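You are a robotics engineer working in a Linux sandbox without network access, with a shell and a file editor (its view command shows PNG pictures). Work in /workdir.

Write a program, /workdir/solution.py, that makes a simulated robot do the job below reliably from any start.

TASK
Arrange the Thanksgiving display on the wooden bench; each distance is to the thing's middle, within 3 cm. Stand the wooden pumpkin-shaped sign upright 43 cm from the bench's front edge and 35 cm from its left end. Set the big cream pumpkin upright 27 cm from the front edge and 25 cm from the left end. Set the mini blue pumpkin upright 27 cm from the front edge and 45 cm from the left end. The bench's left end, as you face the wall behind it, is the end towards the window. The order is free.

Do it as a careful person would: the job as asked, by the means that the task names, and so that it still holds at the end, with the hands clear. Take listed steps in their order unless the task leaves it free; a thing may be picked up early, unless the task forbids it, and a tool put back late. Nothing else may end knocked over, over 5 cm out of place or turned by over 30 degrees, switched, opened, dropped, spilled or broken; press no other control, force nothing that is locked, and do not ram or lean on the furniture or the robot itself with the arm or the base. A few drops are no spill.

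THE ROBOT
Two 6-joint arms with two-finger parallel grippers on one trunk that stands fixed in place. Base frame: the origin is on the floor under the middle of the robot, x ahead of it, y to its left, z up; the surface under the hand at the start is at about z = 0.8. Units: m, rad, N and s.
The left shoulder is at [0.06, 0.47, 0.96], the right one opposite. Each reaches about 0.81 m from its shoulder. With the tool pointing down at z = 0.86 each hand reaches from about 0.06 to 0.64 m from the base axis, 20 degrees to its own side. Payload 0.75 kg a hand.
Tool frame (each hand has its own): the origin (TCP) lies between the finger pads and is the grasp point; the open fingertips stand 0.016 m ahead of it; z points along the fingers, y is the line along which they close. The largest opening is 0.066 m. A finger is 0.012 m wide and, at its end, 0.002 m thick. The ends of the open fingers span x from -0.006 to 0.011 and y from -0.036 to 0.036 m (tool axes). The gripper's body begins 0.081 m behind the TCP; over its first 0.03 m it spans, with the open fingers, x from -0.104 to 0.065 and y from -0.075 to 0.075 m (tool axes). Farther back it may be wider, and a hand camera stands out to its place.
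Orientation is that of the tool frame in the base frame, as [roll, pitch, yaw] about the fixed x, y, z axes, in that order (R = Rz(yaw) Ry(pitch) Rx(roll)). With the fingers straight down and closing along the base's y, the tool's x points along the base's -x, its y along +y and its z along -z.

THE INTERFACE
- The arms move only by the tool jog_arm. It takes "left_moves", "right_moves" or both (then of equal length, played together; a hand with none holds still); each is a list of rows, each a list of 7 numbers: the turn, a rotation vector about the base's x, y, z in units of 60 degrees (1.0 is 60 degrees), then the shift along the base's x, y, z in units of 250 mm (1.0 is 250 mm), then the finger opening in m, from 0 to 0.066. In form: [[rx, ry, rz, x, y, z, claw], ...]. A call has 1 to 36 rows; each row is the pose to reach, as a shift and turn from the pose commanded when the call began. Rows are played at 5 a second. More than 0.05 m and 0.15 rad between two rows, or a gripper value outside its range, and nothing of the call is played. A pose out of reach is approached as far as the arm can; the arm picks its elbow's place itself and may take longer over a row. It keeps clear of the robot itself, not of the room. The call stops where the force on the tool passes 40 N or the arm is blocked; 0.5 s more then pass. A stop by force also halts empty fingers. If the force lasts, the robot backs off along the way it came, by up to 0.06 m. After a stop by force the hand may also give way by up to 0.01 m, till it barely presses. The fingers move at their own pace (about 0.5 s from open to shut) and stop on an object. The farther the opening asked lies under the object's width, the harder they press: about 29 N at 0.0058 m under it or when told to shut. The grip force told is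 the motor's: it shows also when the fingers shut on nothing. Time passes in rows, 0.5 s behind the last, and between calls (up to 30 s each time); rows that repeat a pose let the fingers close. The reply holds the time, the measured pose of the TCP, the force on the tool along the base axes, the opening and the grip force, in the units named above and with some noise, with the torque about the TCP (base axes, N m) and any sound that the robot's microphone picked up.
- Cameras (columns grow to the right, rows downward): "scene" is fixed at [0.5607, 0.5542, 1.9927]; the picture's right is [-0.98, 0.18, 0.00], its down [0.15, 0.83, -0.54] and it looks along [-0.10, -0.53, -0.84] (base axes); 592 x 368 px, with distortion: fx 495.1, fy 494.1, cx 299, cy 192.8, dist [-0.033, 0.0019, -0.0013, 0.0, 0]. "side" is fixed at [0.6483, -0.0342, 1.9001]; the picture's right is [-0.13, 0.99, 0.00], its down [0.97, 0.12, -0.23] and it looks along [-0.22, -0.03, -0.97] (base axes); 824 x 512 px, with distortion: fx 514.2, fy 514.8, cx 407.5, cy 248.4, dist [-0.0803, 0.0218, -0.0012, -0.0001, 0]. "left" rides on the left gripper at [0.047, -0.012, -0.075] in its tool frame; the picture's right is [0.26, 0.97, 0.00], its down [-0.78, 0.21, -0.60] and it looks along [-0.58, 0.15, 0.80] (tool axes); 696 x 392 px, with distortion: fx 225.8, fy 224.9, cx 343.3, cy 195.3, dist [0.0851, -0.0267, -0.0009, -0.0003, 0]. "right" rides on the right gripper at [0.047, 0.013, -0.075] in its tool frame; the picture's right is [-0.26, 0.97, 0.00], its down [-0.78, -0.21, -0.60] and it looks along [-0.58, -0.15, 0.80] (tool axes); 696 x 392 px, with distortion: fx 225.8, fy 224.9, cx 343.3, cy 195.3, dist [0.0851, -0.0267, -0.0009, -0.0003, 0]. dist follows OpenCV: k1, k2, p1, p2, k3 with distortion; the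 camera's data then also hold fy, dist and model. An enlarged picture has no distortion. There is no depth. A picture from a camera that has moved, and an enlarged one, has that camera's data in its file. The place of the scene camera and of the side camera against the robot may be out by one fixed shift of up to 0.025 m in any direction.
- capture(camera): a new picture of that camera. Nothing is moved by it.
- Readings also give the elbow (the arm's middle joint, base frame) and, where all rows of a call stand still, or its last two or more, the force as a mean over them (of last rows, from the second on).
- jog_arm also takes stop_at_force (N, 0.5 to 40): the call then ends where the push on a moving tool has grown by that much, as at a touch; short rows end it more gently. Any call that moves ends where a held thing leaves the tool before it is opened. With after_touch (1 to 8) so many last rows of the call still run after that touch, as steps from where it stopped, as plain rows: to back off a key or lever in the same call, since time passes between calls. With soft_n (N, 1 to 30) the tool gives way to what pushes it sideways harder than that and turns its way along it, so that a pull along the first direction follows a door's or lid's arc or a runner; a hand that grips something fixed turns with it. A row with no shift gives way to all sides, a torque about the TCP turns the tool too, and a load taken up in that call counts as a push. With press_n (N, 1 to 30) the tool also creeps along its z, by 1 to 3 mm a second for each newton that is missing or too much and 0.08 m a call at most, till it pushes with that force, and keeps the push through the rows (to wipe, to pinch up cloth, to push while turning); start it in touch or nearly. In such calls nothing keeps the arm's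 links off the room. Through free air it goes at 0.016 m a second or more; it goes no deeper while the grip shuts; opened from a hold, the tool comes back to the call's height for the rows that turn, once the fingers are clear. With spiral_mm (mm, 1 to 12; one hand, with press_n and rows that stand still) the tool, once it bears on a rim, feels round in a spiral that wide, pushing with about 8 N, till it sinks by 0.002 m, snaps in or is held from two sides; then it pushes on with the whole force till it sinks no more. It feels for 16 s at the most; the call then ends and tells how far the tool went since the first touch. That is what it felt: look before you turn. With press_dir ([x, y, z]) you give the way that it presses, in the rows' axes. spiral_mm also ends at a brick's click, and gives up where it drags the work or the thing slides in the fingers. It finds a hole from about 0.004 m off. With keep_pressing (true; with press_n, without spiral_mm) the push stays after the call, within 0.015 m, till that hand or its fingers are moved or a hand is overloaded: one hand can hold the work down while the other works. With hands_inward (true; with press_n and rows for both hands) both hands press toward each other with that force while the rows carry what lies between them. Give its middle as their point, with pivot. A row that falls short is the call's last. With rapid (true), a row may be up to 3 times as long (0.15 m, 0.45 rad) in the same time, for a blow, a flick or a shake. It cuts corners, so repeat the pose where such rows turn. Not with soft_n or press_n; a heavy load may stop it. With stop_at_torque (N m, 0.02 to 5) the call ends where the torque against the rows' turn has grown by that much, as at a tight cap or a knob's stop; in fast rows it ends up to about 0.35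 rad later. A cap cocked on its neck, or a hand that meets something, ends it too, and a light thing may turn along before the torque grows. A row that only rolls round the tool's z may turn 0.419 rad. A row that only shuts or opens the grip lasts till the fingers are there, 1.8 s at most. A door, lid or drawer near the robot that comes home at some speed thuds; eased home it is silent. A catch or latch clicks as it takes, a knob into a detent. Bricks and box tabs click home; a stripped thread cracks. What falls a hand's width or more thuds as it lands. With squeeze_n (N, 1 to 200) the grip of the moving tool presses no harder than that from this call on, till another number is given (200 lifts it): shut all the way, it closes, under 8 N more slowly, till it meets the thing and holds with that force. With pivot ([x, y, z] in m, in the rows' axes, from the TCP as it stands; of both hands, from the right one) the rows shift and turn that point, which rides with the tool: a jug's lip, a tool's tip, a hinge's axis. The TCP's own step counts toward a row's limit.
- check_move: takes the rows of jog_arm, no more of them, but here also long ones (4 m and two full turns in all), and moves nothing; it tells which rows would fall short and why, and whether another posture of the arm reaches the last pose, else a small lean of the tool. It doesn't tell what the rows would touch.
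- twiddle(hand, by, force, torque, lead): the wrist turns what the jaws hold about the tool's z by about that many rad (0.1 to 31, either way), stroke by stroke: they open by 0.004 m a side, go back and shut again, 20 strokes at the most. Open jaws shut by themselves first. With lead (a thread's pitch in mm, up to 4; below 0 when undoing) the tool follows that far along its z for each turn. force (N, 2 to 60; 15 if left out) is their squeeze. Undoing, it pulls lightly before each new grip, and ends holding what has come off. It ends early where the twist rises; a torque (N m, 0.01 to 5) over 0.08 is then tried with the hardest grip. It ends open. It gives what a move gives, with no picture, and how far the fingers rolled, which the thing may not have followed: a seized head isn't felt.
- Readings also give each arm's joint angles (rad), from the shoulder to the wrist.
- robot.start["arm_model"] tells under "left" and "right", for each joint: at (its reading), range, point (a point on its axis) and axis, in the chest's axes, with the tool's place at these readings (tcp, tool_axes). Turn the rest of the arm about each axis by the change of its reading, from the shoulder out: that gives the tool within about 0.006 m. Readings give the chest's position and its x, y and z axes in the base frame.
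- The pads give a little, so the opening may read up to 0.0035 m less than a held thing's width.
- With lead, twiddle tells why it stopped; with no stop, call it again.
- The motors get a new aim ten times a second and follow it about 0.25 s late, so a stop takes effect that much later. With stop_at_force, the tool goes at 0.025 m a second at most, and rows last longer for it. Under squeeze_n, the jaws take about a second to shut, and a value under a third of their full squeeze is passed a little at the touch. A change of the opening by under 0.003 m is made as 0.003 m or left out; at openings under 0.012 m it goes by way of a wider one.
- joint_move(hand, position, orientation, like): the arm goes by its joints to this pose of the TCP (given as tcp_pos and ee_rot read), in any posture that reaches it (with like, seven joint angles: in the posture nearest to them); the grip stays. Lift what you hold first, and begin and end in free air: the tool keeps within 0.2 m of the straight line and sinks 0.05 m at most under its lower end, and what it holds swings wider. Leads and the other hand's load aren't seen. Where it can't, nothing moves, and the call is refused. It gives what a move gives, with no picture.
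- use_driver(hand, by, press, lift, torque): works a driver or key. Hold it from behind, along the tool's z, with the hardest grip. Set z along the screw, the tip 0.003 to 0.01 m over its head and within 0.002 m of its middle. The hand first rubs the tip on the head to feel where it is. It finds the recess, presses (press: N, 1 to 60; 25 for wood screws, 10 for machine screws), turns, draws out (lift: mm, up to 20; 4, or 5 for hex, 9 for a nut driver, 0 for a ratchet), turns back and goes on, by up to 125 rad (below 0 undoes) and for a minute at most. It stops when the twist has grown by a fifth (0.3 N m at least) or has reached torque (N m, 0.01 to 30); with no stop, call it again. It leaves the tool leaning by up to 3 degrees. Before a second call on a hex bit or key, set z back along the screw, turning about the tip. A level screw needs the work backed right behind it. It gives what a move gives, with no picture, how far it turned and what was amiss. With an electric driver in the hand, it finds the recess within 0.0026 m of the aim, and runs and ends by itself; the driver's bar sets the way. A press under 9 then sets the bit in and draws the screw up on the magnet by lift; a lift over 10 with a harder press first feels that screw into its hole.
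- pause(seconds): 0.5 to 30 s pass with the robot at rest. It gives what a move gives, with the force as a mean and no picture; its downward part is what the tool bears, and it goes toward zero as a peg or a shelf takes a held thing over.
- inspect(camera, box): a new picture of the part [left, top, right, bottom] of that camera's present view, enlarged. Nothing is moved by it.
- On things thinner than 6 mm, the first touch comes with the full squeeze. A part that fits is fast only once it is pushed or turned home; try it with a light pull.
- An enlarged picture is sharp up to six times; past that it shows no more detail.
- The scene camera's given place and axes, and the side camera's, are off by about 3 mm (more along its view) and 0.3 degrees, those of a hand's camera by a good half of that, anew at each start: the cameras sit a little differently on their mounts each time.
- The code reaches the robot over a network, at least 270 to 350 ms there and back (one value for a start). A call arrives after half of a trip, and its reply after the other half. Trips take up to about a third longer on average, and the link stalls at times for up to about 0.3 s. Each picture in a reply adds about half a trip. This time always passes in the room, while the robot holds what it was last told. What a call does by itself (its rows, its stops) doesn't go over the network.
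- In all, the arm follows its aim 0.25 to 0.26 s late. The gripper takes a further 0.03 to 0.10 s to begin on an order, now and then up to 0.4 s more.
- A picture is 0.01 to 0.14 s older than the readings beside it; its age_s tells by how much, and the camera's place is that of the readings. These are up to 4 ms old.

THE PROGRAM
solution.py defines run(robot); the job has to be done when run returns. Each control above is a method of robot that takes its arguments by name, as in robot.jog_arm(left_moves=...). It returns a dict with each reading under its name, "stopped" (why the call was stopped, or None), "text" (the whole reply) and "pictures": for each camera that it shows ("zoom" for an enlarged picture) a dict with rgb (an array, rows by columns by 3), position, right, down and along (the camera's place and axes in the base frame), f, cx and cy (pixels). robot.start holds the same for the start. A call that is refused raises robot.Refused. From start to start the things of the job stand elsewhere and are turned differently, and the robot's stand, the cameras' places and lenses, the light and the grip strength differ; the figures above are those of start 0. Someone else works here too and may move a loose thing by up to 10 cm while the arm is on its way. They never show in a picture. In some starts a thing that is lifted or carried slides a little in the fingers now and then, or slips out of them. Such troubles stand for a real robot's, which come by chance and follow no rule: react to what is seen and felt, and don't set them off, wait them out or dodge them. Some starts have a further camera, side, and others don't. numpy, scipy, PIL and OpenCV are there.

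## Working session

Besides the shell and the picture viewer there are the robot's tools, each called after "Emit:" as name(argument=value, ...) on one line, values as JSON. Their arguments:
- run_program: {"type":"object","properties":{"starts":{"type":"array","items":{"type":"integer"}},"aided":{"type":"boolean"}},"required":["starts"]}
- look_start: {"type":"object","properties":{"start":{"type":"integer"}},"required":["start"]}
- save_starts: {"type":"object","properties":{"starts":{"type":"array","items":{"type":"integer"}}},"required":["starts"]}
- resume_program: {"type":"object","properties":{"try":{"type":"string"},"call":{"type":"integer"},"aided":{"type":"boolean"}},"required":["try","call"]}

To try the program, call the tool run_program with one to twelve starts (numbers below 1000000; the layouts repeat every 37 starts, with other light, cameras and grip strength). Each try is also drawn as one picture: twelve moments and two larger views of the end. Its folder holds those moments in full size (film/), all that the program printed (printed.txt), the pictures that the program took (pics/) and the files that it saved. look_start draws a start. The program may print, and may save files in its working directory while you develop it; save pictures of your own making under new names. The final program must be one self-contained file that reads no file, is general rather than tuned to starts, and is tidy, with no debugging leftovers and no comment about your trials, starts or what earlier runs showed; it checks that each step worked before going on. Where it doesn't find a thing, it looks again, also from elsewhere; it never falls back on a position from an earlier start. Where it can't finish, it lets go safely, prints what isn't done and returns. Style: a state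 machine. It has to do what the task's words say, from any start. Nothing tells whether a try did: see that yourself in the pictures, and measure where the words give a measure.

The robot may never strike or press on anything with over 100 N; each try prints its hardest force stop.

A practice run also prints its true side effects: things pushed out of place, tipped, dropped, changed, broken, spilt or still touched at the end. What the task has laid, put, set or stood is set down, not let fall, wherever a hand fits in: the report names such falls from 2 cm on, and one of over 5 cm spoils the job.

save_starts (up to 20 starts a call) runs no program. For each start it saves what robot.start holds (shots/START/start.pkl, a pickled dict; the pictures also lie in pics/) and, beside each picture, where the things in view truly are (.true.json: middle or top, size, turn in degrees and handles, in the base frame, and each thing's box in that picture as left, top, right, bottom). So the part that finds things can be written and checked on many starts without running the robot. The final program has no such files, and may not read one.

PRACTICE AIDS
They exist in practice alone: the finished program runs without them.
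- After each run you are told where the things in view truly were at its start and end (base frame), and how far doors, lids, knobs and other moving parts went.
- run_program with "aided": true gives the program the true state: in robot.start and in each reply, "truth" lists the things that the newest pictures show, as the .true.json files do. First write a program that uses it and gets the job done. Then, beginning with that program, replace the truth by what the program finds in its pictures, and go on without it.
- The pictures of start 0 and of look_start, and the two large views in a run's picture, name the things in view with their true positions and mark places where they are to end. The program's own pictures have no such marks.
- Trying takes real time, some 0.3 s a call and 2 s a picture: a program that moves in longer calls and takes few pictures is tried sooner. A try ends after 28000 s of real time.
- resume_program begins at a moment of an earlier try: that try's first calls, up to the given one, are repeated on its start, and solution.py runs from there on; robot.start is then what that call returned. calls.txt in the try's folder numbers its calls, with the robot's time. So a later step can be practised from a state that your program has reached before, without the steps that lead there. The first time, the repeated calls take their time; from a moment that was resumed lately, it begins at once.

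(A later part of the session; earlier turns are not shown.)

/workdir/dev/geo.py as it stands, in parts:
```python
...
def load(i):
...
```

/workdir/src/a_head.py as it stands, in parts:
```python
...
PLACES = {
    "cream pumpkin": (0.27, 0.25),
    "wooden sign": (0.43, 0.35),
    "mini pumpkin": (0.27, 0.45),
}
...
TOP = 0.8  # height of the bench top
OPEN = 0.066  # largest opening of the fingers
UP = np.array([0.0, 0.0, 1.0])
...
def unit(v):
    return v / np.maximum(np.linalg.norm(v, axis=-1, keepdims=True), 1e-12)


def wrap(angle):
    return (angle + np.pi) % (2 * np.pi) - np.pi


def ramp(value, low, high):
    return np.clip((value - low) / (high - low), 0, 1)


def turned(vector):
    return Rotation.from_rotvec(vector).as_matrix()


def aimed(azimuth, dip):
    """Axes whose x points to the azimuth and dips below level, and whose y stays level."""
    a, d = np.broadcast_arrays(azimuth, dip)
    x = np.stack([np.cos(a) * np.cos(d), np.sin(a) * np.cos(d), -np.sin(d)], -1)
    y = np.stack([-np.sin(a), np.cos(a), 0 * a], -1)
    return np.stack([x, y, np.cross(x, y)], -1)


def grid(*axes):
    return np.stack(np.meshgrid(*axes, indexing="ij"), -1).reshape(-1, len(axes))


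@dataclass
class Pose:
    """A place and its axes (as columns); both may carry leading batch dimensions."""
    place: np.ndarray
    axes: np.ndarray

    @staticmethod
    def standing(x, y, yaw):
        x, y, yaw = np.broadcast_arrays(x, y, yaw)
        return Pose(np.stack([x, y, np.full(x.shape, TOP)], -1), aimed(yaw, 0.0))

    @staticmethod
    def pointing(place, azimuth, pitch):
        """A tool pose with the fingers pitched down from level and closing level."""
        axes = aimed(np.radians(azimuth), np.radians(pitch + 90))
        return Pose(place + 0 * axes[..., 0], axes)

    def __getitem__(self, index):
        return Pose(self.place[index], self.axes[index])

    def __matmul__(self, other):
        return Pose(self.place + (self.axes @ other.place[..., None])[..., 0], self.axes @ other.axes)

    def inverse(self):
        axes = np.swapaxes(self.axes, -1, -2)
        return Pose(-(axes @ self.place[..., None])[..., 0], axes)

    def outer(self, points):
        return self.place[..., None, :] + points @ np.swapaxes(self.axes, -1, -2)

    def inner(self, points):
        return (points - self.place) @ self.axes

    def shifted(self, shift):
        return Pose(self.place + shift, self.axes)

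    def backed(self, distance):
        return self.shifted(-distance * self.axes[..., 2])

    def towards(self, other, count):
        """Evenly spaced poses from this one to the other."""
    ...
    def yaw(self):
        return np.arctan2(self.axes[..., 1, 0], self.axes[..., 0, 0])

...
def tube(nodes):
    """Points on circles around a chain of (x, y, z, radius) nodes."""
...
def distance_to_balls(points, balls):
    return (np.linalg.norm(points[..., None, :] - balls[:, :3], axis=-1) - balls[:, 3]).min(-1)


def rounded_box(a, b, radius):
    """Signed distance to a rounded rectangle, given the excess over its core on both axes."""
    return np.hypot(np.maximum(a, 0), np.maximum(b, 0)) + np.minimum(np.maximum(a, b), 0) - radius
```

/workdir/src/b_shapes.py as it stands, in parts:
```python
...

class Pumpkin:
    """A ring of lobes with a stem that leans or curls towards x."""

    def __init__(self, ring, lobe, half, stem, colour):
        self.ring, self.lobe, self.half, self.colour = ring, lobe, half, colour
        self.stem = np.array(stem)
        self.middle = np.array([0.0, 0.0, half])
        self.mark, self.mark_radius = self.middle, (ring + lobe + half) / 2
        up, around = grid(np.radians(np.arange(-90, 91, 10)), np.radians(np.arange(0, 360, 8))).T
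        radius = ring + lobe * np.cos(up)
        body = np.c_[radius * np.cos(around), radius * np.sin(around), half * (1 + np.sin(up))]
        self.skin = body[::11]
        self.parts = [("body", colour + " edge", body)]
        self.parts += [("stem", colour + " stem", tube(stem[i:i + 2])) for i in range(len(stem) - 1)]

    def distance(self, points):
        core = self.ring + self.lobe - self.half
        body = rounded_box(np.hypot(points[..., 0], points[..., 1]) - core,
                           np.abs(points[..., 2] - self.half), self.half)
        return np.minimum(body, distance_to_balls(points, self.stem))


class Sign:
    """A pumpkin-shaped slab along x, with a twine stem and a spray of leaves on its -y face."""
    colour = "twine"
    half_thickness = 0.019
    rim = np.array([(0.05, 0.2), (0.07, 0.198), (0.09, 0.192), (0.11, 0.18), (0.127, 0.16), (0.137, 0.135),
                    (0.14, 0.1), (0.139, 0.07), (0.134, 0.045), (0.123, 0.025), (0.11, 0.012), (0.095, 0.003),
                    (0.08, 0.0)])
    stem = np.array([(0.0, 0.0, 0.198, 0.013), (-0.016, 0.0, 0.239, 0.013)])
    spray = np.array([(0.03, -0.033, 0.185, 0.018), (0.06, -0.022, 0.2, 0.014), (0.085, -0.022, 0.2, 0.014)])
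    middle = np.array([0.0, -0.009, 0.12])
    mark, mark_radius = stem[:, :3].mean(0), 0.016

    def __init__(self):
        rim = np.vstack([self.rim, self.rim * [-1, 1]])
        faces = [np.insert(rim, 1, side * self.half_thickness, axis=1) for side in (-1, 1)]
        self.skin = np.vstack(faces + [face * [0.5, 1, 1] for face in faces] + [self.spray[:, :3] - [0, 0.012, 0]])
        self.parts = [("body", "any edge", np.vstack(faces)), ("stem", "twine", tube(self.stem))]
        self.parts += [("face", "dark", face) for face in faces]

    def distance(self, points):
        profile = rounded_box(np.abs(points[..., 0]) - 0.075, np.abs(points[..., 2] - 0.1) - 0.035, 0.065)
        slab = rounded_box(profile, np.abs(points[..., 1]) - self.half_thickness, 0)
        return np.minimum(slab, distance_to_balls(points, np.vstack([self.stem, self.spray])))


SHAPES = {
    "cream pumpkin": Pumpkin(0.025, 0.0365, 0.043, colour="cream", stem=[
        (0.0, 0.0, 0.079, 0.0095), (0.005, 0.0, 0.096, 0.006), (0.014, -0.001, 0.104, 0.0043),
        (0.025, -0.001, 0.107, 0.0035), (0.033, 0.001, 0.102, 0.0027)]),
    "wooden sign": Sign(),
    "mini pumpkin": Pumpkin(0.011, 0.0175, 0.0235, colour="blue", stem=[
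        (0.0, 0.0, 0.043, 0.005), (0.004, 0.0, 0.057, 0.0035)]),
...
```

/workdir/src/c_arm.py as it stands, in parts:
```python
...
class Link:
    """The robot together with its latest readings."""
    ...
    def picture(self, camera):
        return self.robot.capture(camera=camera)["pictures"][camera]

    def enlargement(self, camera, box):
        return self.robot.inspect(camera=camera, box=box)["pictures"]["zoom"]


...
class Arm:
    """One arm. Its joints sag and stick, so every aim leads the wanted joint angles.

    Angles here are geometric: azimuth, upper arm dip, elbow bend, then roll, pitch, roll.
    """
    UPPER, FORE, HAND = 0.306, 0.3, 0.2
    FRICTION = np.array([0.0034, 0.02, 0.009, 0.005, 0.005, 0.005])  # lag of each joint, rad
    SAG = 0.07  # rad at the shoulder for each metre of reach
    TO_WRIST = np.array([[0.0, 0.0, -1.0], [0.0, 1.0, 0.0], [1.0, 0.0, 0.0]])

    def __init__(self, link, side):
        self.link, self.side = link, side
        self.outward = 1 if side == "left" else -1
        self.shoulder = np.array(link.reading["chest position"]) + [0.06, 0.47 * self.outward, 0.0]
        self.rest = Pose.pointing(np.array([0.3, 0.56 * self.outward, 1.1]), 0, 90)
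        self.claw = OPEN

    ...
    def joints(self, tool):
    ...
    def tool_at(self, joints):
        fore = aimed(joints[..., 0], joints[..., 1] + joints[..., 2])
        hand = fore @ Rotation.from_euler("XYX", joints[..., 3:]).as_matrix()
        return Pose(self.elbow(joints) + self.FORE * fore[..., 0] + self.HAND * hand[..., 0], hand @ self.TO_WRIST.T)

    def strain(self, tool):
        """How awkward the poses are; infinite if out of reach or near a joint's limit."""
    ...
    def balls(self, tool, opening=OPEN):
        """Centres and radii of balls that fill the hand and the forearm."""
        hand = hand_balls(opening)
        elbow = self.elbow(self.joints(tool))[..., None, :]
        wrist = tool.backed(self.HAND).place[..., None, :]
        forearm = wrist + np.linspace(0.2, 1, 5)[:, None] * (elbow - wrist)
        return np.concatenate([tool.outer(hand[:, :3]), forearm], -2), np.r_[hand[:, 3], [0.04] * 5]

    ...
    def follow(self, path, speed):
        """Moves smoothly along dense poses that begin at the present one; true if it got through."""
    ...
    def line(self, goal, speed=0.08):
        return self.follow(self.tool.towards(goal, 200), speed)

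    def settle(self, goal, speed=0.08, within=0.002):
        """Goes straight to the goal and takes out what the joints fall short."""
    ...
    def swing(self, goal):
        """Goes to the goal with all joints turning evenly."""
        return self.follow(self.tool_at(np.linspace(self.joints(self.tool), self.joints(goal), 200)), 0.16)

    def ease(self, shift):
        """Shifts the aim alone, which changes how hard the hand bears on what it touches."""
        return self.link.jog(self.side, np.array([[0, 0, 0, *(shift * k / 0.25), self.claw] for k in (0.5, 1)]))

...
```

```bash
cd /workdir && python3 - <<'EOF'
p='src/c_arm.py'; s=open(p).read()
s=s.replace("[0.0034, 0.02, 0.009, 0.005, 0.005, 0.005]","[0.003, 0.0185, 0.007, 0.0033, 0.0037, 0.0035]").replace("SAG = 0.07","SAG = 0.04")
s=s.replace('''        """Goes to the goal with all joints turning evenly."""
        return self.follow(self.tool_at(np.linspace(self.joints(self.tool), self.joints(goal), 200)), 0.16)
''','''        """Goes to the goal with all joints turning evenly, without dipping on the way."""
        path = self.tool_at(np.linspace(self.joints(self.tool), self.joints(goal), 200))
        height = path.place[:, 2]
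        path.place[:, 2] = np.maximum(height, np.linspace(height[0], height[-1], len(height)))
        return self.follow(path, 0.16)

    def above(self, tool):
        """The tool raised clear of everything on the bench, and drawn in to stay within easy reach."""
        tool = tool.shifted(np.maximum(CLEAR_HEIGHT - tool.place[..., 2:], 0) * UP)
        wrist = self.wrist(tool)
        level = wrist * [1, 1, 0]
        excess = np.linalg.norm(level, axis=-1) - np.sqrt(np.maximum(0.53 ** 2 - wrist[..., 2] ** 2, 0))
        return tool.shifted(-np.maximum(excess, 0)[..., None] * unit(level))
''')
s=s.replace("Pose.pointing(np.array([0.3, 0.56 * self.outward, 1.1]), 0, 90)","Pose.pointing(np.array([0.3, 0.56 * self.outward, CLEAR_HEIGHT]), 0, 90)")
open(p,'w').write(s)
p='src/a_head.py'; s=open(p).read()
s=s.replace("OPEN = 0.066","CLEAR_HEIGHT = 1.1  # a hand this high passes over everything in the working area\nOPEN = 0.066")
open(p,'w').write(s)
p='src/b_shapes.py'; s=open(p).read()
s=s[:s.index("class Pumpkin:")]+'''@dataclass
class Grips:
    """The ways to take a thing, in its own axes, and how the fingers work on it."""
    tools: Pose
    costs: np.ndarray
    wide: float  # opening on the way in
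    tight: float  # opening asked for when holding
    held: tuple  # range of openings that show it is between the fingers
    sag: float  # how far its weight pulls the hand down


class Pumpkin:
    """A ring of lobes with a stem that leans or curls towards x."""

    def __init__(self, ring, lobe, half, stem, colour):
        self.ring, self.lobe, self.half, self.colour = ring, lobe, half, colour
        self.stem = np.array(stem)
        self.middle = np.array([0.0, 0.0, half])
        self.mark, self.mark_radius = self.middle, (ring + lobe + half) / 2
        up, around = grid(np.radians(np.arange(-90, 91, 10)), np.radians(np.arange(0, 360, 8))).T
        radius = ring + lobe * np.cos(up)
        body = np.c_[radius * np.cos(around), radius * np.sin(around), half * (1 + np.sin(up))]
        self.skin = body[::11]
        self.parts = [("body", colour + " edge", body)]
        self.parts += [("stem", colour + " stem", tube(stem[i:i + 2])) for i in range(len(stem) - 1)]
        self.grips = self.body_grips() if 2 * (ring + lobe) < OPEN else self.stem_grips()

    def body_grips(self):
        azimuth, pitch = grid(np.arange(0, 360, 10), np.arange(45, 91, 9)).T
        tools = Pose.pointing(self.middle + 0.004 * UP, azimuth, pitch)
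        return Grips(tools, ((pitch - 72) / 25) ** 2, OPEN, 0.04, (0.046, 0.063), 0.001)

    def stem_grips(self):
        """The fingers close across the stem's curl, their tips just over the lobes."""
        side, skew, pitch = grid([0, 180], np.arange(-40, 41, 10), np.arange(45, 91, 9)).T
        tools = Pose.pointing(np.array([0.003, 0.0, 2 * self.half + 0.008]), side + skew, pitch).backed(0.008)
        return Grips(tools, ((pitch - 68) / 25) ** 2 + (skew / 28) ** 2, 0.044, 0.0, (0.004, 0.024), 0.003)

    def distance(self, points):
        core = self.ring + self.lobe - self.half
        body = rounded_box(np.hypot(points[..., 0], points[..., 1]) - core,
                           np.abs(points[..., 2] - self.half), self.half)
        return np.minimum(body, distance_to_balls(points, self.stem))


'''+s[s.index("class Sign:"):]
s=s.replace('''for face in faces]

    def distance''','''for face in faces]
        self.grips = self.stem_grips()

    def stem_grips(self):
        """The fingers close square to the leaning stem, so that they do not tip the sign."""
        side, skew, pitch = grid([0, 180], np.arange(-65, 66, 10), np.arange(20, 81, 6)).T
        foot, tip = self.stem[:, :3]
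        level = Pose.pointing(foot + 0.6 * (tip - foot), side + skew, pitch)
        z = level.axes[..., 2]
        y = unit(np.cross(tip - foot, z))
        roll = np.arccos(np.clip((y * level.axes[..., 1]).sum(-1), -1, 1))
        tools = Pose(level.place, np.stack([np.cross(y, z), y, z], -1))
        costs = ((pitch - 40) / 25) ** 2 + (roll / 0.4) ** 4
        return Grips(tools[roll < 0.5], costs[roll < 0.5], 0.056, 0.0, (0.014, 0.032), 0.006)

    def distance''')
s+='''

@dataclass
class Thing:
    name: str
    shape: object
    pose: Pose = None  # where it was last seen or set down
    goal: np.ndarray = None
    tries: int = 0

    @property
    def miss(self):
        """How far its middle is from where it belongs."""
        return np.linalg.norm(self.pose.outer(self.shape.middle[None])[0, :2] - self.goal[:2])

    def at_goal(self, yaw):
        centred = Pose.standing(self.goal[0], self.goal[1], yaw)
        return centred.shifted(-centred.axes @ (self.shape.middle * [1, 1, 0]))
'''
open(p,'w').write(s)
EOF
cat > src/e_plan.py <<'EOF'


# ---------------------------------------------------------------------------- planning

STAND_OFF = 0.09  # the hand comes in along its fingers from this far


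@dataclass
class Plan:
    """One arm takes a thing with one grip and carries it along a route."""
    thing: Thing
    arm: Arm
    grip: Pose
    route: Pose
    final: bool


def crowding(clearance, roomy):
    """Cost of passing close to something."""
    return np.where(clearance > 0.004, 4 * ramp(-clearance, -roomy, 0) ** 3, np.inf)


class Planner:
    """Chooses the arm, the grip, the heading and the route that keep most room to spare."""
    RELAY_COST = 3.0

    def __init__(self, arms, bench, thing, things):
        self.arms, self.bench, self.thing, self.shape = arms, bench, thing, thing.shape
        self.others = [(t.shape, t.pose) for t in things if t is not thing and t.pose is not None]
        self.reserved = [(t.shape, t.at_goal(bench.yaw)) for t in things
                         if t is not thing and isinstance(t.shape, Pumpkin)]

    def thing_clearance(self, poses, obstacles):
        clearance = np.ones(poses.place.shape[:-1])
        for shape, pose in obstacles:
            mine = shape.distance(pose.inner(poses.outer(self.shape.skin)))
            theirs = self.shape.distance(poses.inverse().outer(pose.outer(shape.skin)))
            clearance = np.minimum(clearance, np.minimum(mine.min(-1), theirs.min(-1)))
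        return clearance

    def hand_clearance(self, arm, tools):
        centres, radii = arm.balls(tools, self.shape.grips.wide)
        clearance = np.ones(tools.place.shape[:-1])
        for shape, pose in self.others:
            clearance = np.minimum(clearance, (shape.distance(pose.inner(centres)) - radii).min(-1))
        return clearance

    def grip_costs(self, arm, poses):
        """The cost of going in to and out of every grip (columns) at every pose (rows)."""
        tools = poses[:, None] @ self.shape.grips.tools[None]
        costs = arm.strain(tools) + self.shape.grips.costs
        fine = np.isfinite(costs)
        tools = tools[fine]
        near = tools.backed(STAND_OFF)
        high = arm.above(near)
        way = [tools, tools.backed(STAND_OFF / 2), near]
        way += [near.shifted(k * (high.place - near.place)) for k in (0.33, 0.67, 1)]
        costs[fine] += 0.3 * np.max([arm.strain(pose) for pose in way], axis=0)
        costs[fine] += crowding(np.min([self.hand_clearance(arm, pose) for pose in way], axis=0), 0.05)
        return costs

    def route(self, arm, grip, end):
        """The best curve from where the thing stands to the end pose, and what it costs."""
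        start = self.thing.pose
        share, angle, size = grid([0.1, 0.5, 0.9], np.radians(np.arange(0, 360, 45)), [0, 0.08, 0.16, 0.3]).T
        bends = start.place + share[:, None] * (end.place - start.place) + size[:, None] * aimed(angle, 0.0)[..., 0]

        def curve(bend, count):
            t = np.linspace(0, 1, count)[:, None]
            place = (1 - t) ** 2 * start.place + 2 * t * (1 - t) * bend[..., None, :] + t ** 2 * end.place
            return Pose.standing(place[..., 0], place[..., 1], start.yaw + t[:, 0] * wrap(end.yaw - start.yaw))

        curves = curve(bends, 24)
        tools = curves @ grip
        clearance = np.minimum(self.thing_clearance(curves, self.others), self.hand_clearance(arm, tools))
        clearance += np.maximum(0.008 - clearance[:, :1], 0)
        depth = self.bench.inner(curves.place)[..., 0]
        costs = arm.strain(tools) + 3 * crowding(clearance, 0.06)
        costs += 100 * np.maximum(np.minimum(depth[:, :1], 0.12) - depth, 0)
        costs += 100 * np.maximum(depth - np.maximum(depth[:, :1], 0.46), 0)
        costs[np.abs(np.diff(arm.joints(tools), axis=1)).max((1, 2)) > 0.4] = np.inf
        costs = costs.mean(1) + 5 * np.linalg.norm(np.diff(curves.place, axis=1), axis=-1).sum(1)
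        return curve(bends[np.argmin(costs)], 240), costs.min()

    def plan(self):
        """The cheapest way to the goal, directly or by way of a stop; None if there is none."""
        start = self.thing.pose
        goals = self.thing.at_goal(start.yaw + np.radians(np.arange(-180, 180, 5)))
        x, y, turn = grid([0.14, 0.22, 0.3, 0.38], [-0.15, -0.08, 0, 0.08, 0.15], np.radians([-50, -25, 0, 25, 50])).T
        stops = Pose.standing(self.bench.place[0] + x, y, start.yaw + turn)
        ends = Pose(np.vstack([goals.place, stops.place]), np.vstack([goals.axes, stops.axes]))
        final = np.arange(len(ends.place)) < len(goals.place)
        turns = 0.6 * wrap(ends.yaw[:, None] - np.r_[start.yaw, goals.yaw]) ** 2

        room = crowding(self.thing_clearance(ends, self.others), 0.05) * 2
        room[final] += 2 * crowding(self.thing_clearance(goals, self.reserved), 0.05)
        at_end = np.array([self.grip_costs(arm, ends) for arm in self.arms]) + room[:, None]
        at_start = np.array([self.grip_costs(arm, start[None]) for arm in self.arms])
        costs = at_start + at_end + turns[:, :1]
        for stop in np.flatnonzero(~final):
            onward = at_end[:, stop, None] + at_end[:, final] + turns[stop, 1:, None]
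            costs[:, stop] += self.RELAY_COST + onward.min()

        best, lowest = None, np.inf
        for flat in np.argsort(costs, axis=None)[:200:4]:
            side, end, index = np.unravel_index(flat, costs.shape)
            if costs[side, end, index] + 0.5 >= lowest:
                break
            grip = self.shape.grips.tools[index]
            route, cost = self.route(self.arms[side], grip, ends[end])
            if costs[side, end, index] + cost < lowest:
                best = Plan(self.thing, self.arms[side], grip, route, final[end])
                lowest = costs[side, end, index] + cost
        return best
EOF
cat > dev/plantest.py <<'EOF'
import sys,time,pickle,numpy as np
sys.path.insert(0,'/workdir'); sys.path.insert(0,'/workdir/dev')
import geo
src=''.join(open(f'/workdir/src/{n}.py').read() for n in ('a_head','b_shapes','c_arm','e_plan')); exec(src)
def truth_pose(t):
    k=t['name'].split()[0]; yaw=np.radians(t['yaw']+{'cream':90,'mini':30,'wooden':0}[k]); P=Pose.standing(t['centre'][0],t['centre'][1],yaw)
    return P.shifted(P.axes@[0,.013,0]) if k=='wooden' else P
rng=np.random.default_rng(0); shake=float(sys.argv[3]) if len(sys.argv)>3 else 0
for i in range(int(sys.argv[1]),int(sys.argv[2])):
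    st,T,B=geo.load(i)
    class R: start=st
    link=Link(R); arms=[Arm(link,'left'),Arm(link,'right')]
    bench=Pose.standing(.2,T['decorating']['centre'][1]+1.01,0.)
    things=[Thing(n,SHAPES[n],truth_pose(T[n.split()[0]]),bench.outer(np.array([[a,-b,0]]))[0]) for n,(a,b) in PLACES.items()]
    out=f'{i} L{bench.place[1]:.2f}'; t0=time.time()
    for step in range(8):
        todo=[t for t in things if t.miss>.01]
        if not todo: break
        for t in todo:
            P=Planner(arms,bench,t,things); p=P.plan()
            if p: break
        if not p: out+=' NOPLAN '+str([(t.name,t.pose.place.round(2)) for t in todo]); break
        tools=p.route@p.grip; z=tools.axes[:,:,2]; az=np.degrees(np.arctan2(tools.axes[:,1,1],tools.axes[:,0,1]))-90
        D=np.linalg.norm(p.arm.wrist(tools),axis=1); q=p.arm.joints(tools)
        out+=f' |{t.name[0]}{p.arm.side[0].upper()}{"" if p.final else "*"} p{np.degrees(np.arcsin(-z[0,2])):.0f} a{az[0]:.0f}>{az[-1]:.0f} D{D.max()*100:.0f} w{q[:,4].min():.1f} c{P.thing_clearance(p.route,P.others).min()*1e3:.0f}/{P.hand_clearance(p.arm,tools).min()*1e3:.0f}'+(f' y{np.degrees(p.route[-1].yaw):.0f}' if t.name[0]=='w' else '')
        t.pose=p.route[-1]
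    print(out,f'{time.time()-t0:.0f}s',flush=True)
EOF
python3 dev/plantest.py 0 12
```

```text
0 L0.37 |cL p54 a-54>-59 D54 w0.5 c57/114 |wR* p38 a7>7 D50 w0.5 c58/181 y0 |wL p26 a-42>-32 D56 w0.4 c37/92 y10 |mR p63 a-11>4 D50 w0.5 c48/29 19s
1 L0.47 |cL p63 a-126>-116 D50 w1.1 c107/160 |wR* p32 a20>20 D52 w0.5 c69/175 y0 |wL p32 a-33>-23 D52 w0.5 c37/124 y10 |mR p54 a87>62 D53 w0.5 c47/36 14s
2 L0.37 |cL p63 a-27>-32 D50 w0.7 c66/114 |wR* p32 a20>20 D54 w0.4 c39/126 y0 |wL p26 a-42>-32 D56 w0.4 c37/93 y10 |mR p63 a9>4 D50 w0.6 c48/29 11s
3 L0.32 |cL p63 a-41>-41 D50 w0.7 c77/123 |wR p26 a-31>19 D56 w0.4 c35/140 y50 |mR p72 a-261>74 D49 w0.5 c30/11 20s
4 L0.32 |cR* p72 a-10>-35 D50 w0.9 c117/160 |cL p54 a-45>-50 D52 w0.5 c245/287 |wR p26 a-31>24 D55 w0.3 c99/145 y55 |mR p72 a72>67 D48 w0.5 c36/18 19s
5 L0.32 |cR p45 a-2>43 D54 w0.5 c125/166 |wR p32 a-33>32 D56 w0.4 c70/176 y65 |mR p72 a50>55 D48 w0.5 c53/30 19s
6 L0.42 |cL p63 a-54>-49 D49 w0.6 c99/155 |wR* p38 a7>7 D48 w0.6 c51/182 y0 |wL p26 a-42>-27 D53 w0.4 c49/114 y15 |mR p54 a87>72 D50 w0.5 c39/27 19s
7 L0.32 |cR* p63 a-243>-243 D46 w1.0 c128/92 |cL p54 a-63>-58 D50 w0.5 c227/281 |wR p32 a-33>32 D56 w0.4 c80/176 y65 |mR p72 a58>53 D48 w0.5 c52/30 20s
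8 L0.37 |cL p63 a-94>-89 D49 w0.8 c73/103 |wR* p44 a8>8 D48 w0.8 c34/184 y0 |wL p26 a-42>-32 D56 w0.4 c37/109 y10 |mR p72 a2>7 D52 w0.7 c48/27 14s
9 L0.32 |cL p63 a-14>-24 D51 w0.8 c62/103 |wR p26 a-6>24 D56 w0.4 c58/140 y30 |mR p54 a-260>75 D44 w0.5 c31/16 9s
10 L0.37 |cL p63 a-47>-42 D46 w0.6 c68/122 |wR* p38 a21>21 D48 w0.5 c58/175 y0 |wL p20 a-40>-25 D55 w0.4 c49/85 y15 |mR p63 a-8>-3 D51 w0.7 c40/21 13s
11 L0.37 |cR* p63 a-255>-255 D50 w0.9 c71/99 |cL p63 a-75>-60 D47 w0.7 c233/296 |wR* p38 a7>7 D49 w0.5 c59/184 y0 |wL p26 a-42>-32 D56 w0.4 c37/110 y10 |mR p72 a-1>9 D52 w0.5 c48/25 18s
```

```bash
cd /workdir && cat > src/f_job.py <<'EOF'


# ----------------------------------------------------------------------- state machine

class Job:
    """Each state does one step, checks it, and returns the next state."""
    GOOD_ENOUGH = 0.018  # a thing measured farther than this from its place is moved again
    LIFT = 0.016
    MAX_TRIES = 10

    def __init__(self, robot):
        self.link = Link(robot)
        self.arms = [Arm(self.link, side) for side in ("left", "right")]
        self.things = [Thing(name, SHAPES[name]) for name in PLACES]
        self.eyes = Eyes(self.link, self.arms, self.things)
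        self.plan = None
        self.ground = None  # tool height at which the held thing stands on the bench

    def run(self):
        state = self.survey
        while state:
            state = state()

    def holding(self):
        low, high = self.plan.thing.shape.grips.held
        return low < self.plan.arm.opening < high

    def survey(self):
        for arm in self.arms:
            arm.swing(arm.rest)
        self.eyes.survey()
        for thing in self.things:
            from_front, from_left = PLACES[thing.name]
            thing.goal = self.eyes.bench.outer(np.array([[from_front, -from_left, 0.0]]))[0]
        return self.choose

    def choose(self):
        self.eyes.look()
        for thing in self.things:
            if thing.miss > self.GOOD_ENOUGH and thing.tries < self.MAX_TRIES:
                self.plan = Planner(self.arms, self.eyes.bench, thing, self.things).plan()
                if self.plan:
                    thing.tries += 1
                    return self.approach
        return self.finish

    def approach(self):
        arm, thing = self.plan.arm, self.plan.thing
        arm.grip(thing.shape.grips.wide, 0.4)
        if not arm.swing(arm.above((thing.pose @ self.plan.grip).backed(STAND_OFF))) or self.eyes.look():
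            return self.park
        return self.align

    def align(self):
        arm, thing, grip = self.plan.arm, self.plan.thing, self.plan.grip
        pose = thing.pose
        for back in (STAND_OFF, 0.045, 0.02):
            if not arm.line((pose @ grip).backed(back)):
                return self.withdraw
            pose = self.eyes.look_close(arm, thing, pose)
            if pose is None or np.linalg.norm(pose.place - thing.pose.place) > 0.03:
                return self.withdraw
        return self.take if arm.settle(pose @ grip, 0.04) else self.withdraw

    def take(self):
        arm, thing = self.plan.arm, self.plan.thing
        self.eyes.look_close(arm, thing, arm.tool @ self.plan.grip.inverse())
        arm.grip(thing.shape.grips.tight, 1.2)
        self.ground = arm.tool.place[2]
        self.eyes.look_held(arm, thing)
        return self.lift if self.holding() else self.release

    def lift(self):
        arm = self.plan.arm
        raised = arm.tool.shifted(self.LIFT * UP)
        through = arm.settle(raised, 0.03, 0.004)
        self.eyes.look_held(arm, self.plan.thing)
        return self.carry if through and self.holding() else self.set_down

    def carry(self):
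        arm, route = self.plan.arm, self.plan.route
        tools = route @ self.plan.grip
        tools.place[:, 2] = self.ground + self.LIFT
        length = np.linalg.norm(np.diff(route.place, axis=0), axis=1).sum()
        for part in np.array_split(np.arange(len(tools.place)), int(length / 0.08) + 1):
            leg = tools[part]
            fade = np.linspace(1, 0, len(part))[:, None]
            slip = Rotation.from_matrix(arm.tool.axes @ leg.axes[0].T).as_rotvec()
            leg = Pose(leg.place + fade * (arm.tool.place - leg.place[0]), turned(fade * slip) @ leg.axes)
            through = arm.follow(leg, 0.06)
            self.eyes.look_held(arm, self.plan.thing)
            if not through or not self.holding():
                break
        return self.set_down

    def set_down(self):
        arm, sag = self.plan.arm, self.plan.thing.shape.grips.sag
        if self.holding():
            tool = arm.tool
            arm.line(tool.shifted((self.ground + 0.008 - tool.place[2]) * UP), 0.02)
            short = 0.0
            for _ in range(5):
                height = arm.tool.place[2] - 0.008
                arm.line(tool.shifted((height - tool.place[2]) * UP), 0.02)
                short += arm.tool.place[2] - height
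                if short > sag + 0.004:
                    break
            arm.ease((short - sag) * UP)
            self.eyes.look_held(arm, self.plan.thing)
        return self.release

    def release(self):
        arm = self.plan.arm
        arm.grip(self.plan.thing.shape.grips.wide, 1.6)
        self.eyes.look_held(arm, self.plan.thing)
        return self.withdraw

    def withdraw(self):
        arm = self.plan.arm
        arm.line(arm.tool.backed(STAND_OFF).shifted(0.01 * UP), 0.06)
        self.eyes.look_close(arm, self.plan.thing, None)
        arm.line(arm.above(arm.tool), 0.12)
        return self.park

    def park(self):
        self.plan.arm.swing(self.plan.arm.rest)
        return self.choose

    def finish(self):
        for thing in self.things:
            print(thing.name, round(thing.miss, 3))


def run(robot):
    Job(robot).run()
EOF
cat > dev/trace.py <<'EOF'


# ---- development tracing
import pickle, time
np.set_printoptions(precision=3,suppress=True,linewidth=220)
KEY={'cream':90,'mini':30,'wooden':0}
def truth_pose(t):
    k=t['name'].split()[0]; yaw=np.radians(t['yaw']+KEY[k]); P=Pose.standing(t['centre'][0],t['centre'][1],yaw)
    return P.shifted(P.axes@[0,.013,0]) if k=='wooden' else P
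class Spy:
    def __init__(s,robot):
        s.r=robot; s.start=robot.start; s.Refused=robot.Refused; s.T={}; s.log=[]; s.last=robot.start; s.tag=''; s.n=0; s.shown={}; s.note(robot.start); s.job=None
    def note(s,r):
        for t in r.get('truth') or []:
            k=t['name'].split()[0]
            if k in KEY or k=='decorating': s.T[k]=t
    def diff(s):
        o=''
        for k in KEY:
            if k in s.T:
                t=s.T[k]; v=np.r_[t['centre'],t['yaw']/1000,t['tilt']/1000]
                if k not in s.shown or np.abs(v-s.shown[k]).max()>.0015:
                    s.shown[k]=v; o+=f" [{k} {np.array(t['centre'])} y{t['yaw']:.0f} t{t['tilt']:.0f}]"
        return o
    def jog_arm(s,**kw):
        r=s.r.jog_arm(**kw); s.n+=1; s.last=r; s.note(r); h=list(kw)[0][:-6]
        extra=[l for l in r['text'].split('\n') if l and not l.startswith(('left','right','chest','time'))]
        print(f"{s.n} {r['time_s']:.0f}s {s.tag} {h[0].upper()}",np.array(r[h+'_tcp_pos']),f"w{r[h+'_grip_width']*1e3:.1f} F{np.linalg.norm(r[h+'_wrist_force']):.0f} Fz{r[h+'_wrist_force'][2]:.0f}",r['stopped'] or '',extra or '',s.diff())
        return r
    def keep(s,r,cam,key):
        s.n+=1; s.note(r); d=s.diff()
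        if d: print(f'{s.n}    pic {cam}',d)
        s.log.append(dict(n=s.n,tag=s.tag,cam=cam,zoom=key=='zoom',pic=r['pictures'][key],truth=dict(s.T),last={k:v for k,v in s.last.items() if k not in('pictures','truth')},
            thing=s.job.plan.thing.name if s.job and s.job.plan else None)); return r
    def capture(s,camera): return s.keep(s.r.capture(camera=camera),camera,camera)
    def inspect(s,camera,box): return s.keep(s.r.inspect(camera=camera,box=box),camera,'zoom')
def run(robot):
    spy=Spy(robot); job=Job(spy); spy.job=job
    state=job.survey
    try:
        while state:
            spy.tag=state.__name__; t0=time.process_time()
            if spy.tag=='approach':
                p=job.plan; tools=p.route@p.grip; az=np.degrees(np.arctan2(tools.axes[:,1,1],tools.axes[:,0,1]))-90
                print(f'PLAN {p.thing.name} {p.arm.side} final={p.final} pitch {np.degrees(np.arcsin(-tools.axes[0,2,2])):.0f} az {az[0]:.0f}>{az[-1]:.0f} rel {np.degrees(wrap(np.radians(az[0])-p.route[0].yaw)):.0f} D {np.linalg.norm(p.arm.wrist(tools),axis=1).max():.3f} to',p.route[-1].place[:2],f'yaw {np.degrees(p.route[-1].yaw):.0f}')
            state=state()
    finally:
        if SAVE_LOG: pickle.dump(spy.log,open('log.pkl','wb'))
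SAVE_LOG=True
EOF
cat > dev/oracle.py <<'EOF'

class Eyes:
    def __init__(s,link,arms,things): s.link,s.arms,s.things=link,arms,things; s.spy=link.robot
    def true(s,t): return truth_pose(s.spy.T[t.name.split()[0]])
    def survey(s):
        s.link.picture('left'); s.link.picture('right')
        s.bench=Pose.standing(.2,s.spy.T['decorating']['centre'][1]+1.01,0.)
    def look(s):
        moved=False
        pics={c:s.link.picture(c) for c in ('scene','side')}
        for t in s.things:
            p=s.true(t); ch=t.pose is None or np.linalg.norm(p.place-t.pose.place)>.015; moved|=ch; t.pose=p
            if ch and t.name[0]!='m' and s.spy.tag=='choose':
                for c,p in pics.items():
                    d=t.pose.place+t.shape.middle-p['position']; H,W=p['rgb'].shape[:2]
                    u=p['cx']+p['f']*d@p['right']/(d@p['along']); v=p['cy']+p['f']*d@p['down']/(d@p['along']); k=p['f']*(.17 if t.name[0]=='w' else .09)/np.linalg.norm(d)
                    box=[int(np.clip(u-k,0,W)),int(np.clip(v-k,0,H)),int(np.clip(u+k,0,W)),int(np.clip(v+k,0,H))]
                    try: s.link.enlargement(c,box)
                    except s.spy.Refused: pass
        return moved
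    def look_close(s,arm,t,guess):
        s.link.picture(arm.side); return s.true(t)
    def look_held(s,arm,t):
        s.link.picture(arm.side)
EOF
cat > dev/build.sh <<'EOF'
#!/bin/bash
# usage: build.sh oracle|trace|final
cd /workdir
case $1 in
 oracle) cat src/a_head.py src/b_shapes.py src/c_arm.py dev/oracle.py src/e_plan.py src/f_job.py dev/trace.py > solution.py;;
 trace) cat src/[a-f]*.py dev/trace.py > solution.py;;
 final) cat src/[a-f]*.py > solution.py;;
esac
python3 -m py_compile solution.py && wc -l solution.py
EOF
chmod +x dev/build.sh; dev/build.sh oracle; df -h /workdir | tail -1
```

```text
726 solution.py
/dev/vda        252G  2.1G   80G   3% /
```

Emit:
run_program(starts=[1], aided=true)

```text
start 1: the program ran to its end; ended at 865 s after 425 calls; force stops 0; side effects: thankful sign tipped; picture: runs/009_start1/film.png
truly, at the start (base frame, m): wooden pumpkin sign middle [0.637, -0.164, 0.922], turned 0.0 degrees; decorating bench middle [0.666, -0.54, 0.4], turned 0.0 degrees; cream pumpkin middle [0.321, 0.02, 0.856], turned -36.0 degrees; mini pumpkin middle [0.34, -0.174, 0.83], turned 137.0 degrees; tall foam gourd middle [0.35, -0.9, 0.869], turned 0.0 degrees; tall foam gourd middle [0.35, -1.051, 0.869], turned 0.0 degrees; left bench drawer middle [0.407, 0.073, 0.669], slid to 0.0 (shut 0.0, open 0.36); fabric maple leaf middle [0.515, -0.963, 0.8], its own corners [[0.556, -0.949, 0.8], [0.478, -0.939, 0.8], [0.469, -0.983, 0.8], [0.554, -0.994, 0.8]], 100% lying open
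truly, at the end (base frame, m): wooden pumpkin sign middle [0.593, 0.209, 0.88], turned 23.0 degrees; decorating bench middle [0.666, -0.54, 0.4], turned 0.0 degrees; cream pumpkin middle [0.448, 0.231, 0.856], turned -28.0 degrees; mini pumpkin middle [0.472, 0.029, 0.83], turned 112.0 degrees; tall foam gourd middle [0.35, -0.9, 0.869], turned 0.0 degrees
truly, parts that move: left bench drawer slides from 0 (shut) to 360 (open) mm: 0 at the start, 0 to 0 on the way, 0 at the end; lantern door turns from 0 (shut) to 120 (open) degrees: 0 at the start, 0 to 0 on the way, 0 at the end
 y137 t0]
364 731s withdraw L [0.502 0.221 1.098] w55.9 F2 Fz-1   
365 737s park L [0.301 0.558 1.104] w55.9 F2 Fz1   
PLAN wooden sign left final=True pitch 32 az -10>-20 rel -33 D 0.529 to [0.628 0.129] yaw 13
368 742s approach L [0.301 0.558 1.104] w55.9 F2 Fz1   
369 748s approach L [0.502 0.221 1.096] w55.9 F6 Fz1   
372 751s align L [0.503 0.219 1.072] w55.9 F7 Fz2   
374 754s align L [0.54  0.221 1.045] w55.9 F8 Fz-3   
376 757s align L [0.563 0.218 1.033] w55.9 F1 Fz-1   
378 760s align L [0.579 0.217 1.022] w55.9 F6 Fz-0    [mini [0.93  0.028 0.83 ] y158 t0]
380 764s take L [0.579 0.217 1.022] w0.0 F4 Fz-1   
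382 768s release L [0.578 0.216 1.022] w55.9 F4 Fz-1   
384 772s withdraw L [0.503 0.219 1.082] w55.9 F6 Fz-4    [mini [ 0.34  -0.174  0.83 ] y137 t0]
386 775s withdraw L [0.503 0.219 1.1  ] w55.9 F6 Fz2   
387 781s park L [0.3   0.557 1.101] w55.9 F3 Fz-0   
PLAN mini pumpkin right final=True pitch 54 az 87>62 rel -80 D 0.525 to [0.47 0.02] yaw 142
390 790s approach R [ 0.3   -0.559  1.105] w66.0 F5 Fz3   
391 797s approach R [ 0.336 -0.229  1.098] w66.0 F8 Fz-7   
394 803s align R [ 0.337 -0.226  0.901] w66.0 F6 Fz-5   
396 806s align R [ 0.338 -0.199  0.863] w66.0 F6 Fz-1   
398 809s align R [ 0.34  -0.188  0.843] w66.0 F7 Fz-5   
400 812s align R [ 0.341 -0.173  0.829] w66.0 F6 Fz-1   
402 816s take R [ 0.341 -0.173  0.829] w54.7 F4 Fz0   
404 819s lift R [ 0.34  -0.174  0.846] w54.6 F6 Fz-3    [mini [ 0.339 -0.174  0.847] y137 t1]
406 824s carry R [ 0.408 -0.085  0.845] w54.6 F2 Fz-1    [mini [ 0.408 -0.082  0.849] y129 t2]
408 828s carry R [ 0.449 -0.02   0.844] w54.6 F2 Fz0    [mini [ 0.448 -0.013  0.853] y121 t3]
410 832s carry R [0.473 0.018 0.846] w54.6 F5 Fz0    [mini [0.471 0.027 0.857] y112 t5]
412 834s set_down R [0.473 0.019 0.837] w54.6 F13 Fz-1    [mini [0.471 0.028 0.848] y112 t5]
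413 837s set_down R [0.472 0.019 0.828] w54.6 F12 Fz-1    [mini [0.47  0.028 0.839] y112 t5]
414 839s set_down R [0.473 0.018 0.821] w54.6 F12 Fz-1    [mini [0.47  0.027 0.831] y113 t5]
415 842s set_down R [0.475 0.02  0.82 ] w54.6 F9 Fz1    [mini [0.472 0.028 0.831] y112 t5]
416 843s set_down R [0.474 0.019 0.82 ] w54.6 F9 Fz-1   
418 848s release R [0.474 0.018 0.82 ] w64.6 F4 Fz-1    [mini [0.472 0.029 0.83 ] y112 t0]
420 852s withdraw R [ 0.449 -0.029  0.897] w64.6 F11 Fz-0   
422 857s withdraw R [ 0.424 -0.055  1.104] w64.6 F9 Fz3   
423 864s park R [ 0.296 -0.557  1.103] w64.6 F5 Fz-3   
cream pumpkin 0.025
wooden sign 0.1
mini pumpkin 0.009
```

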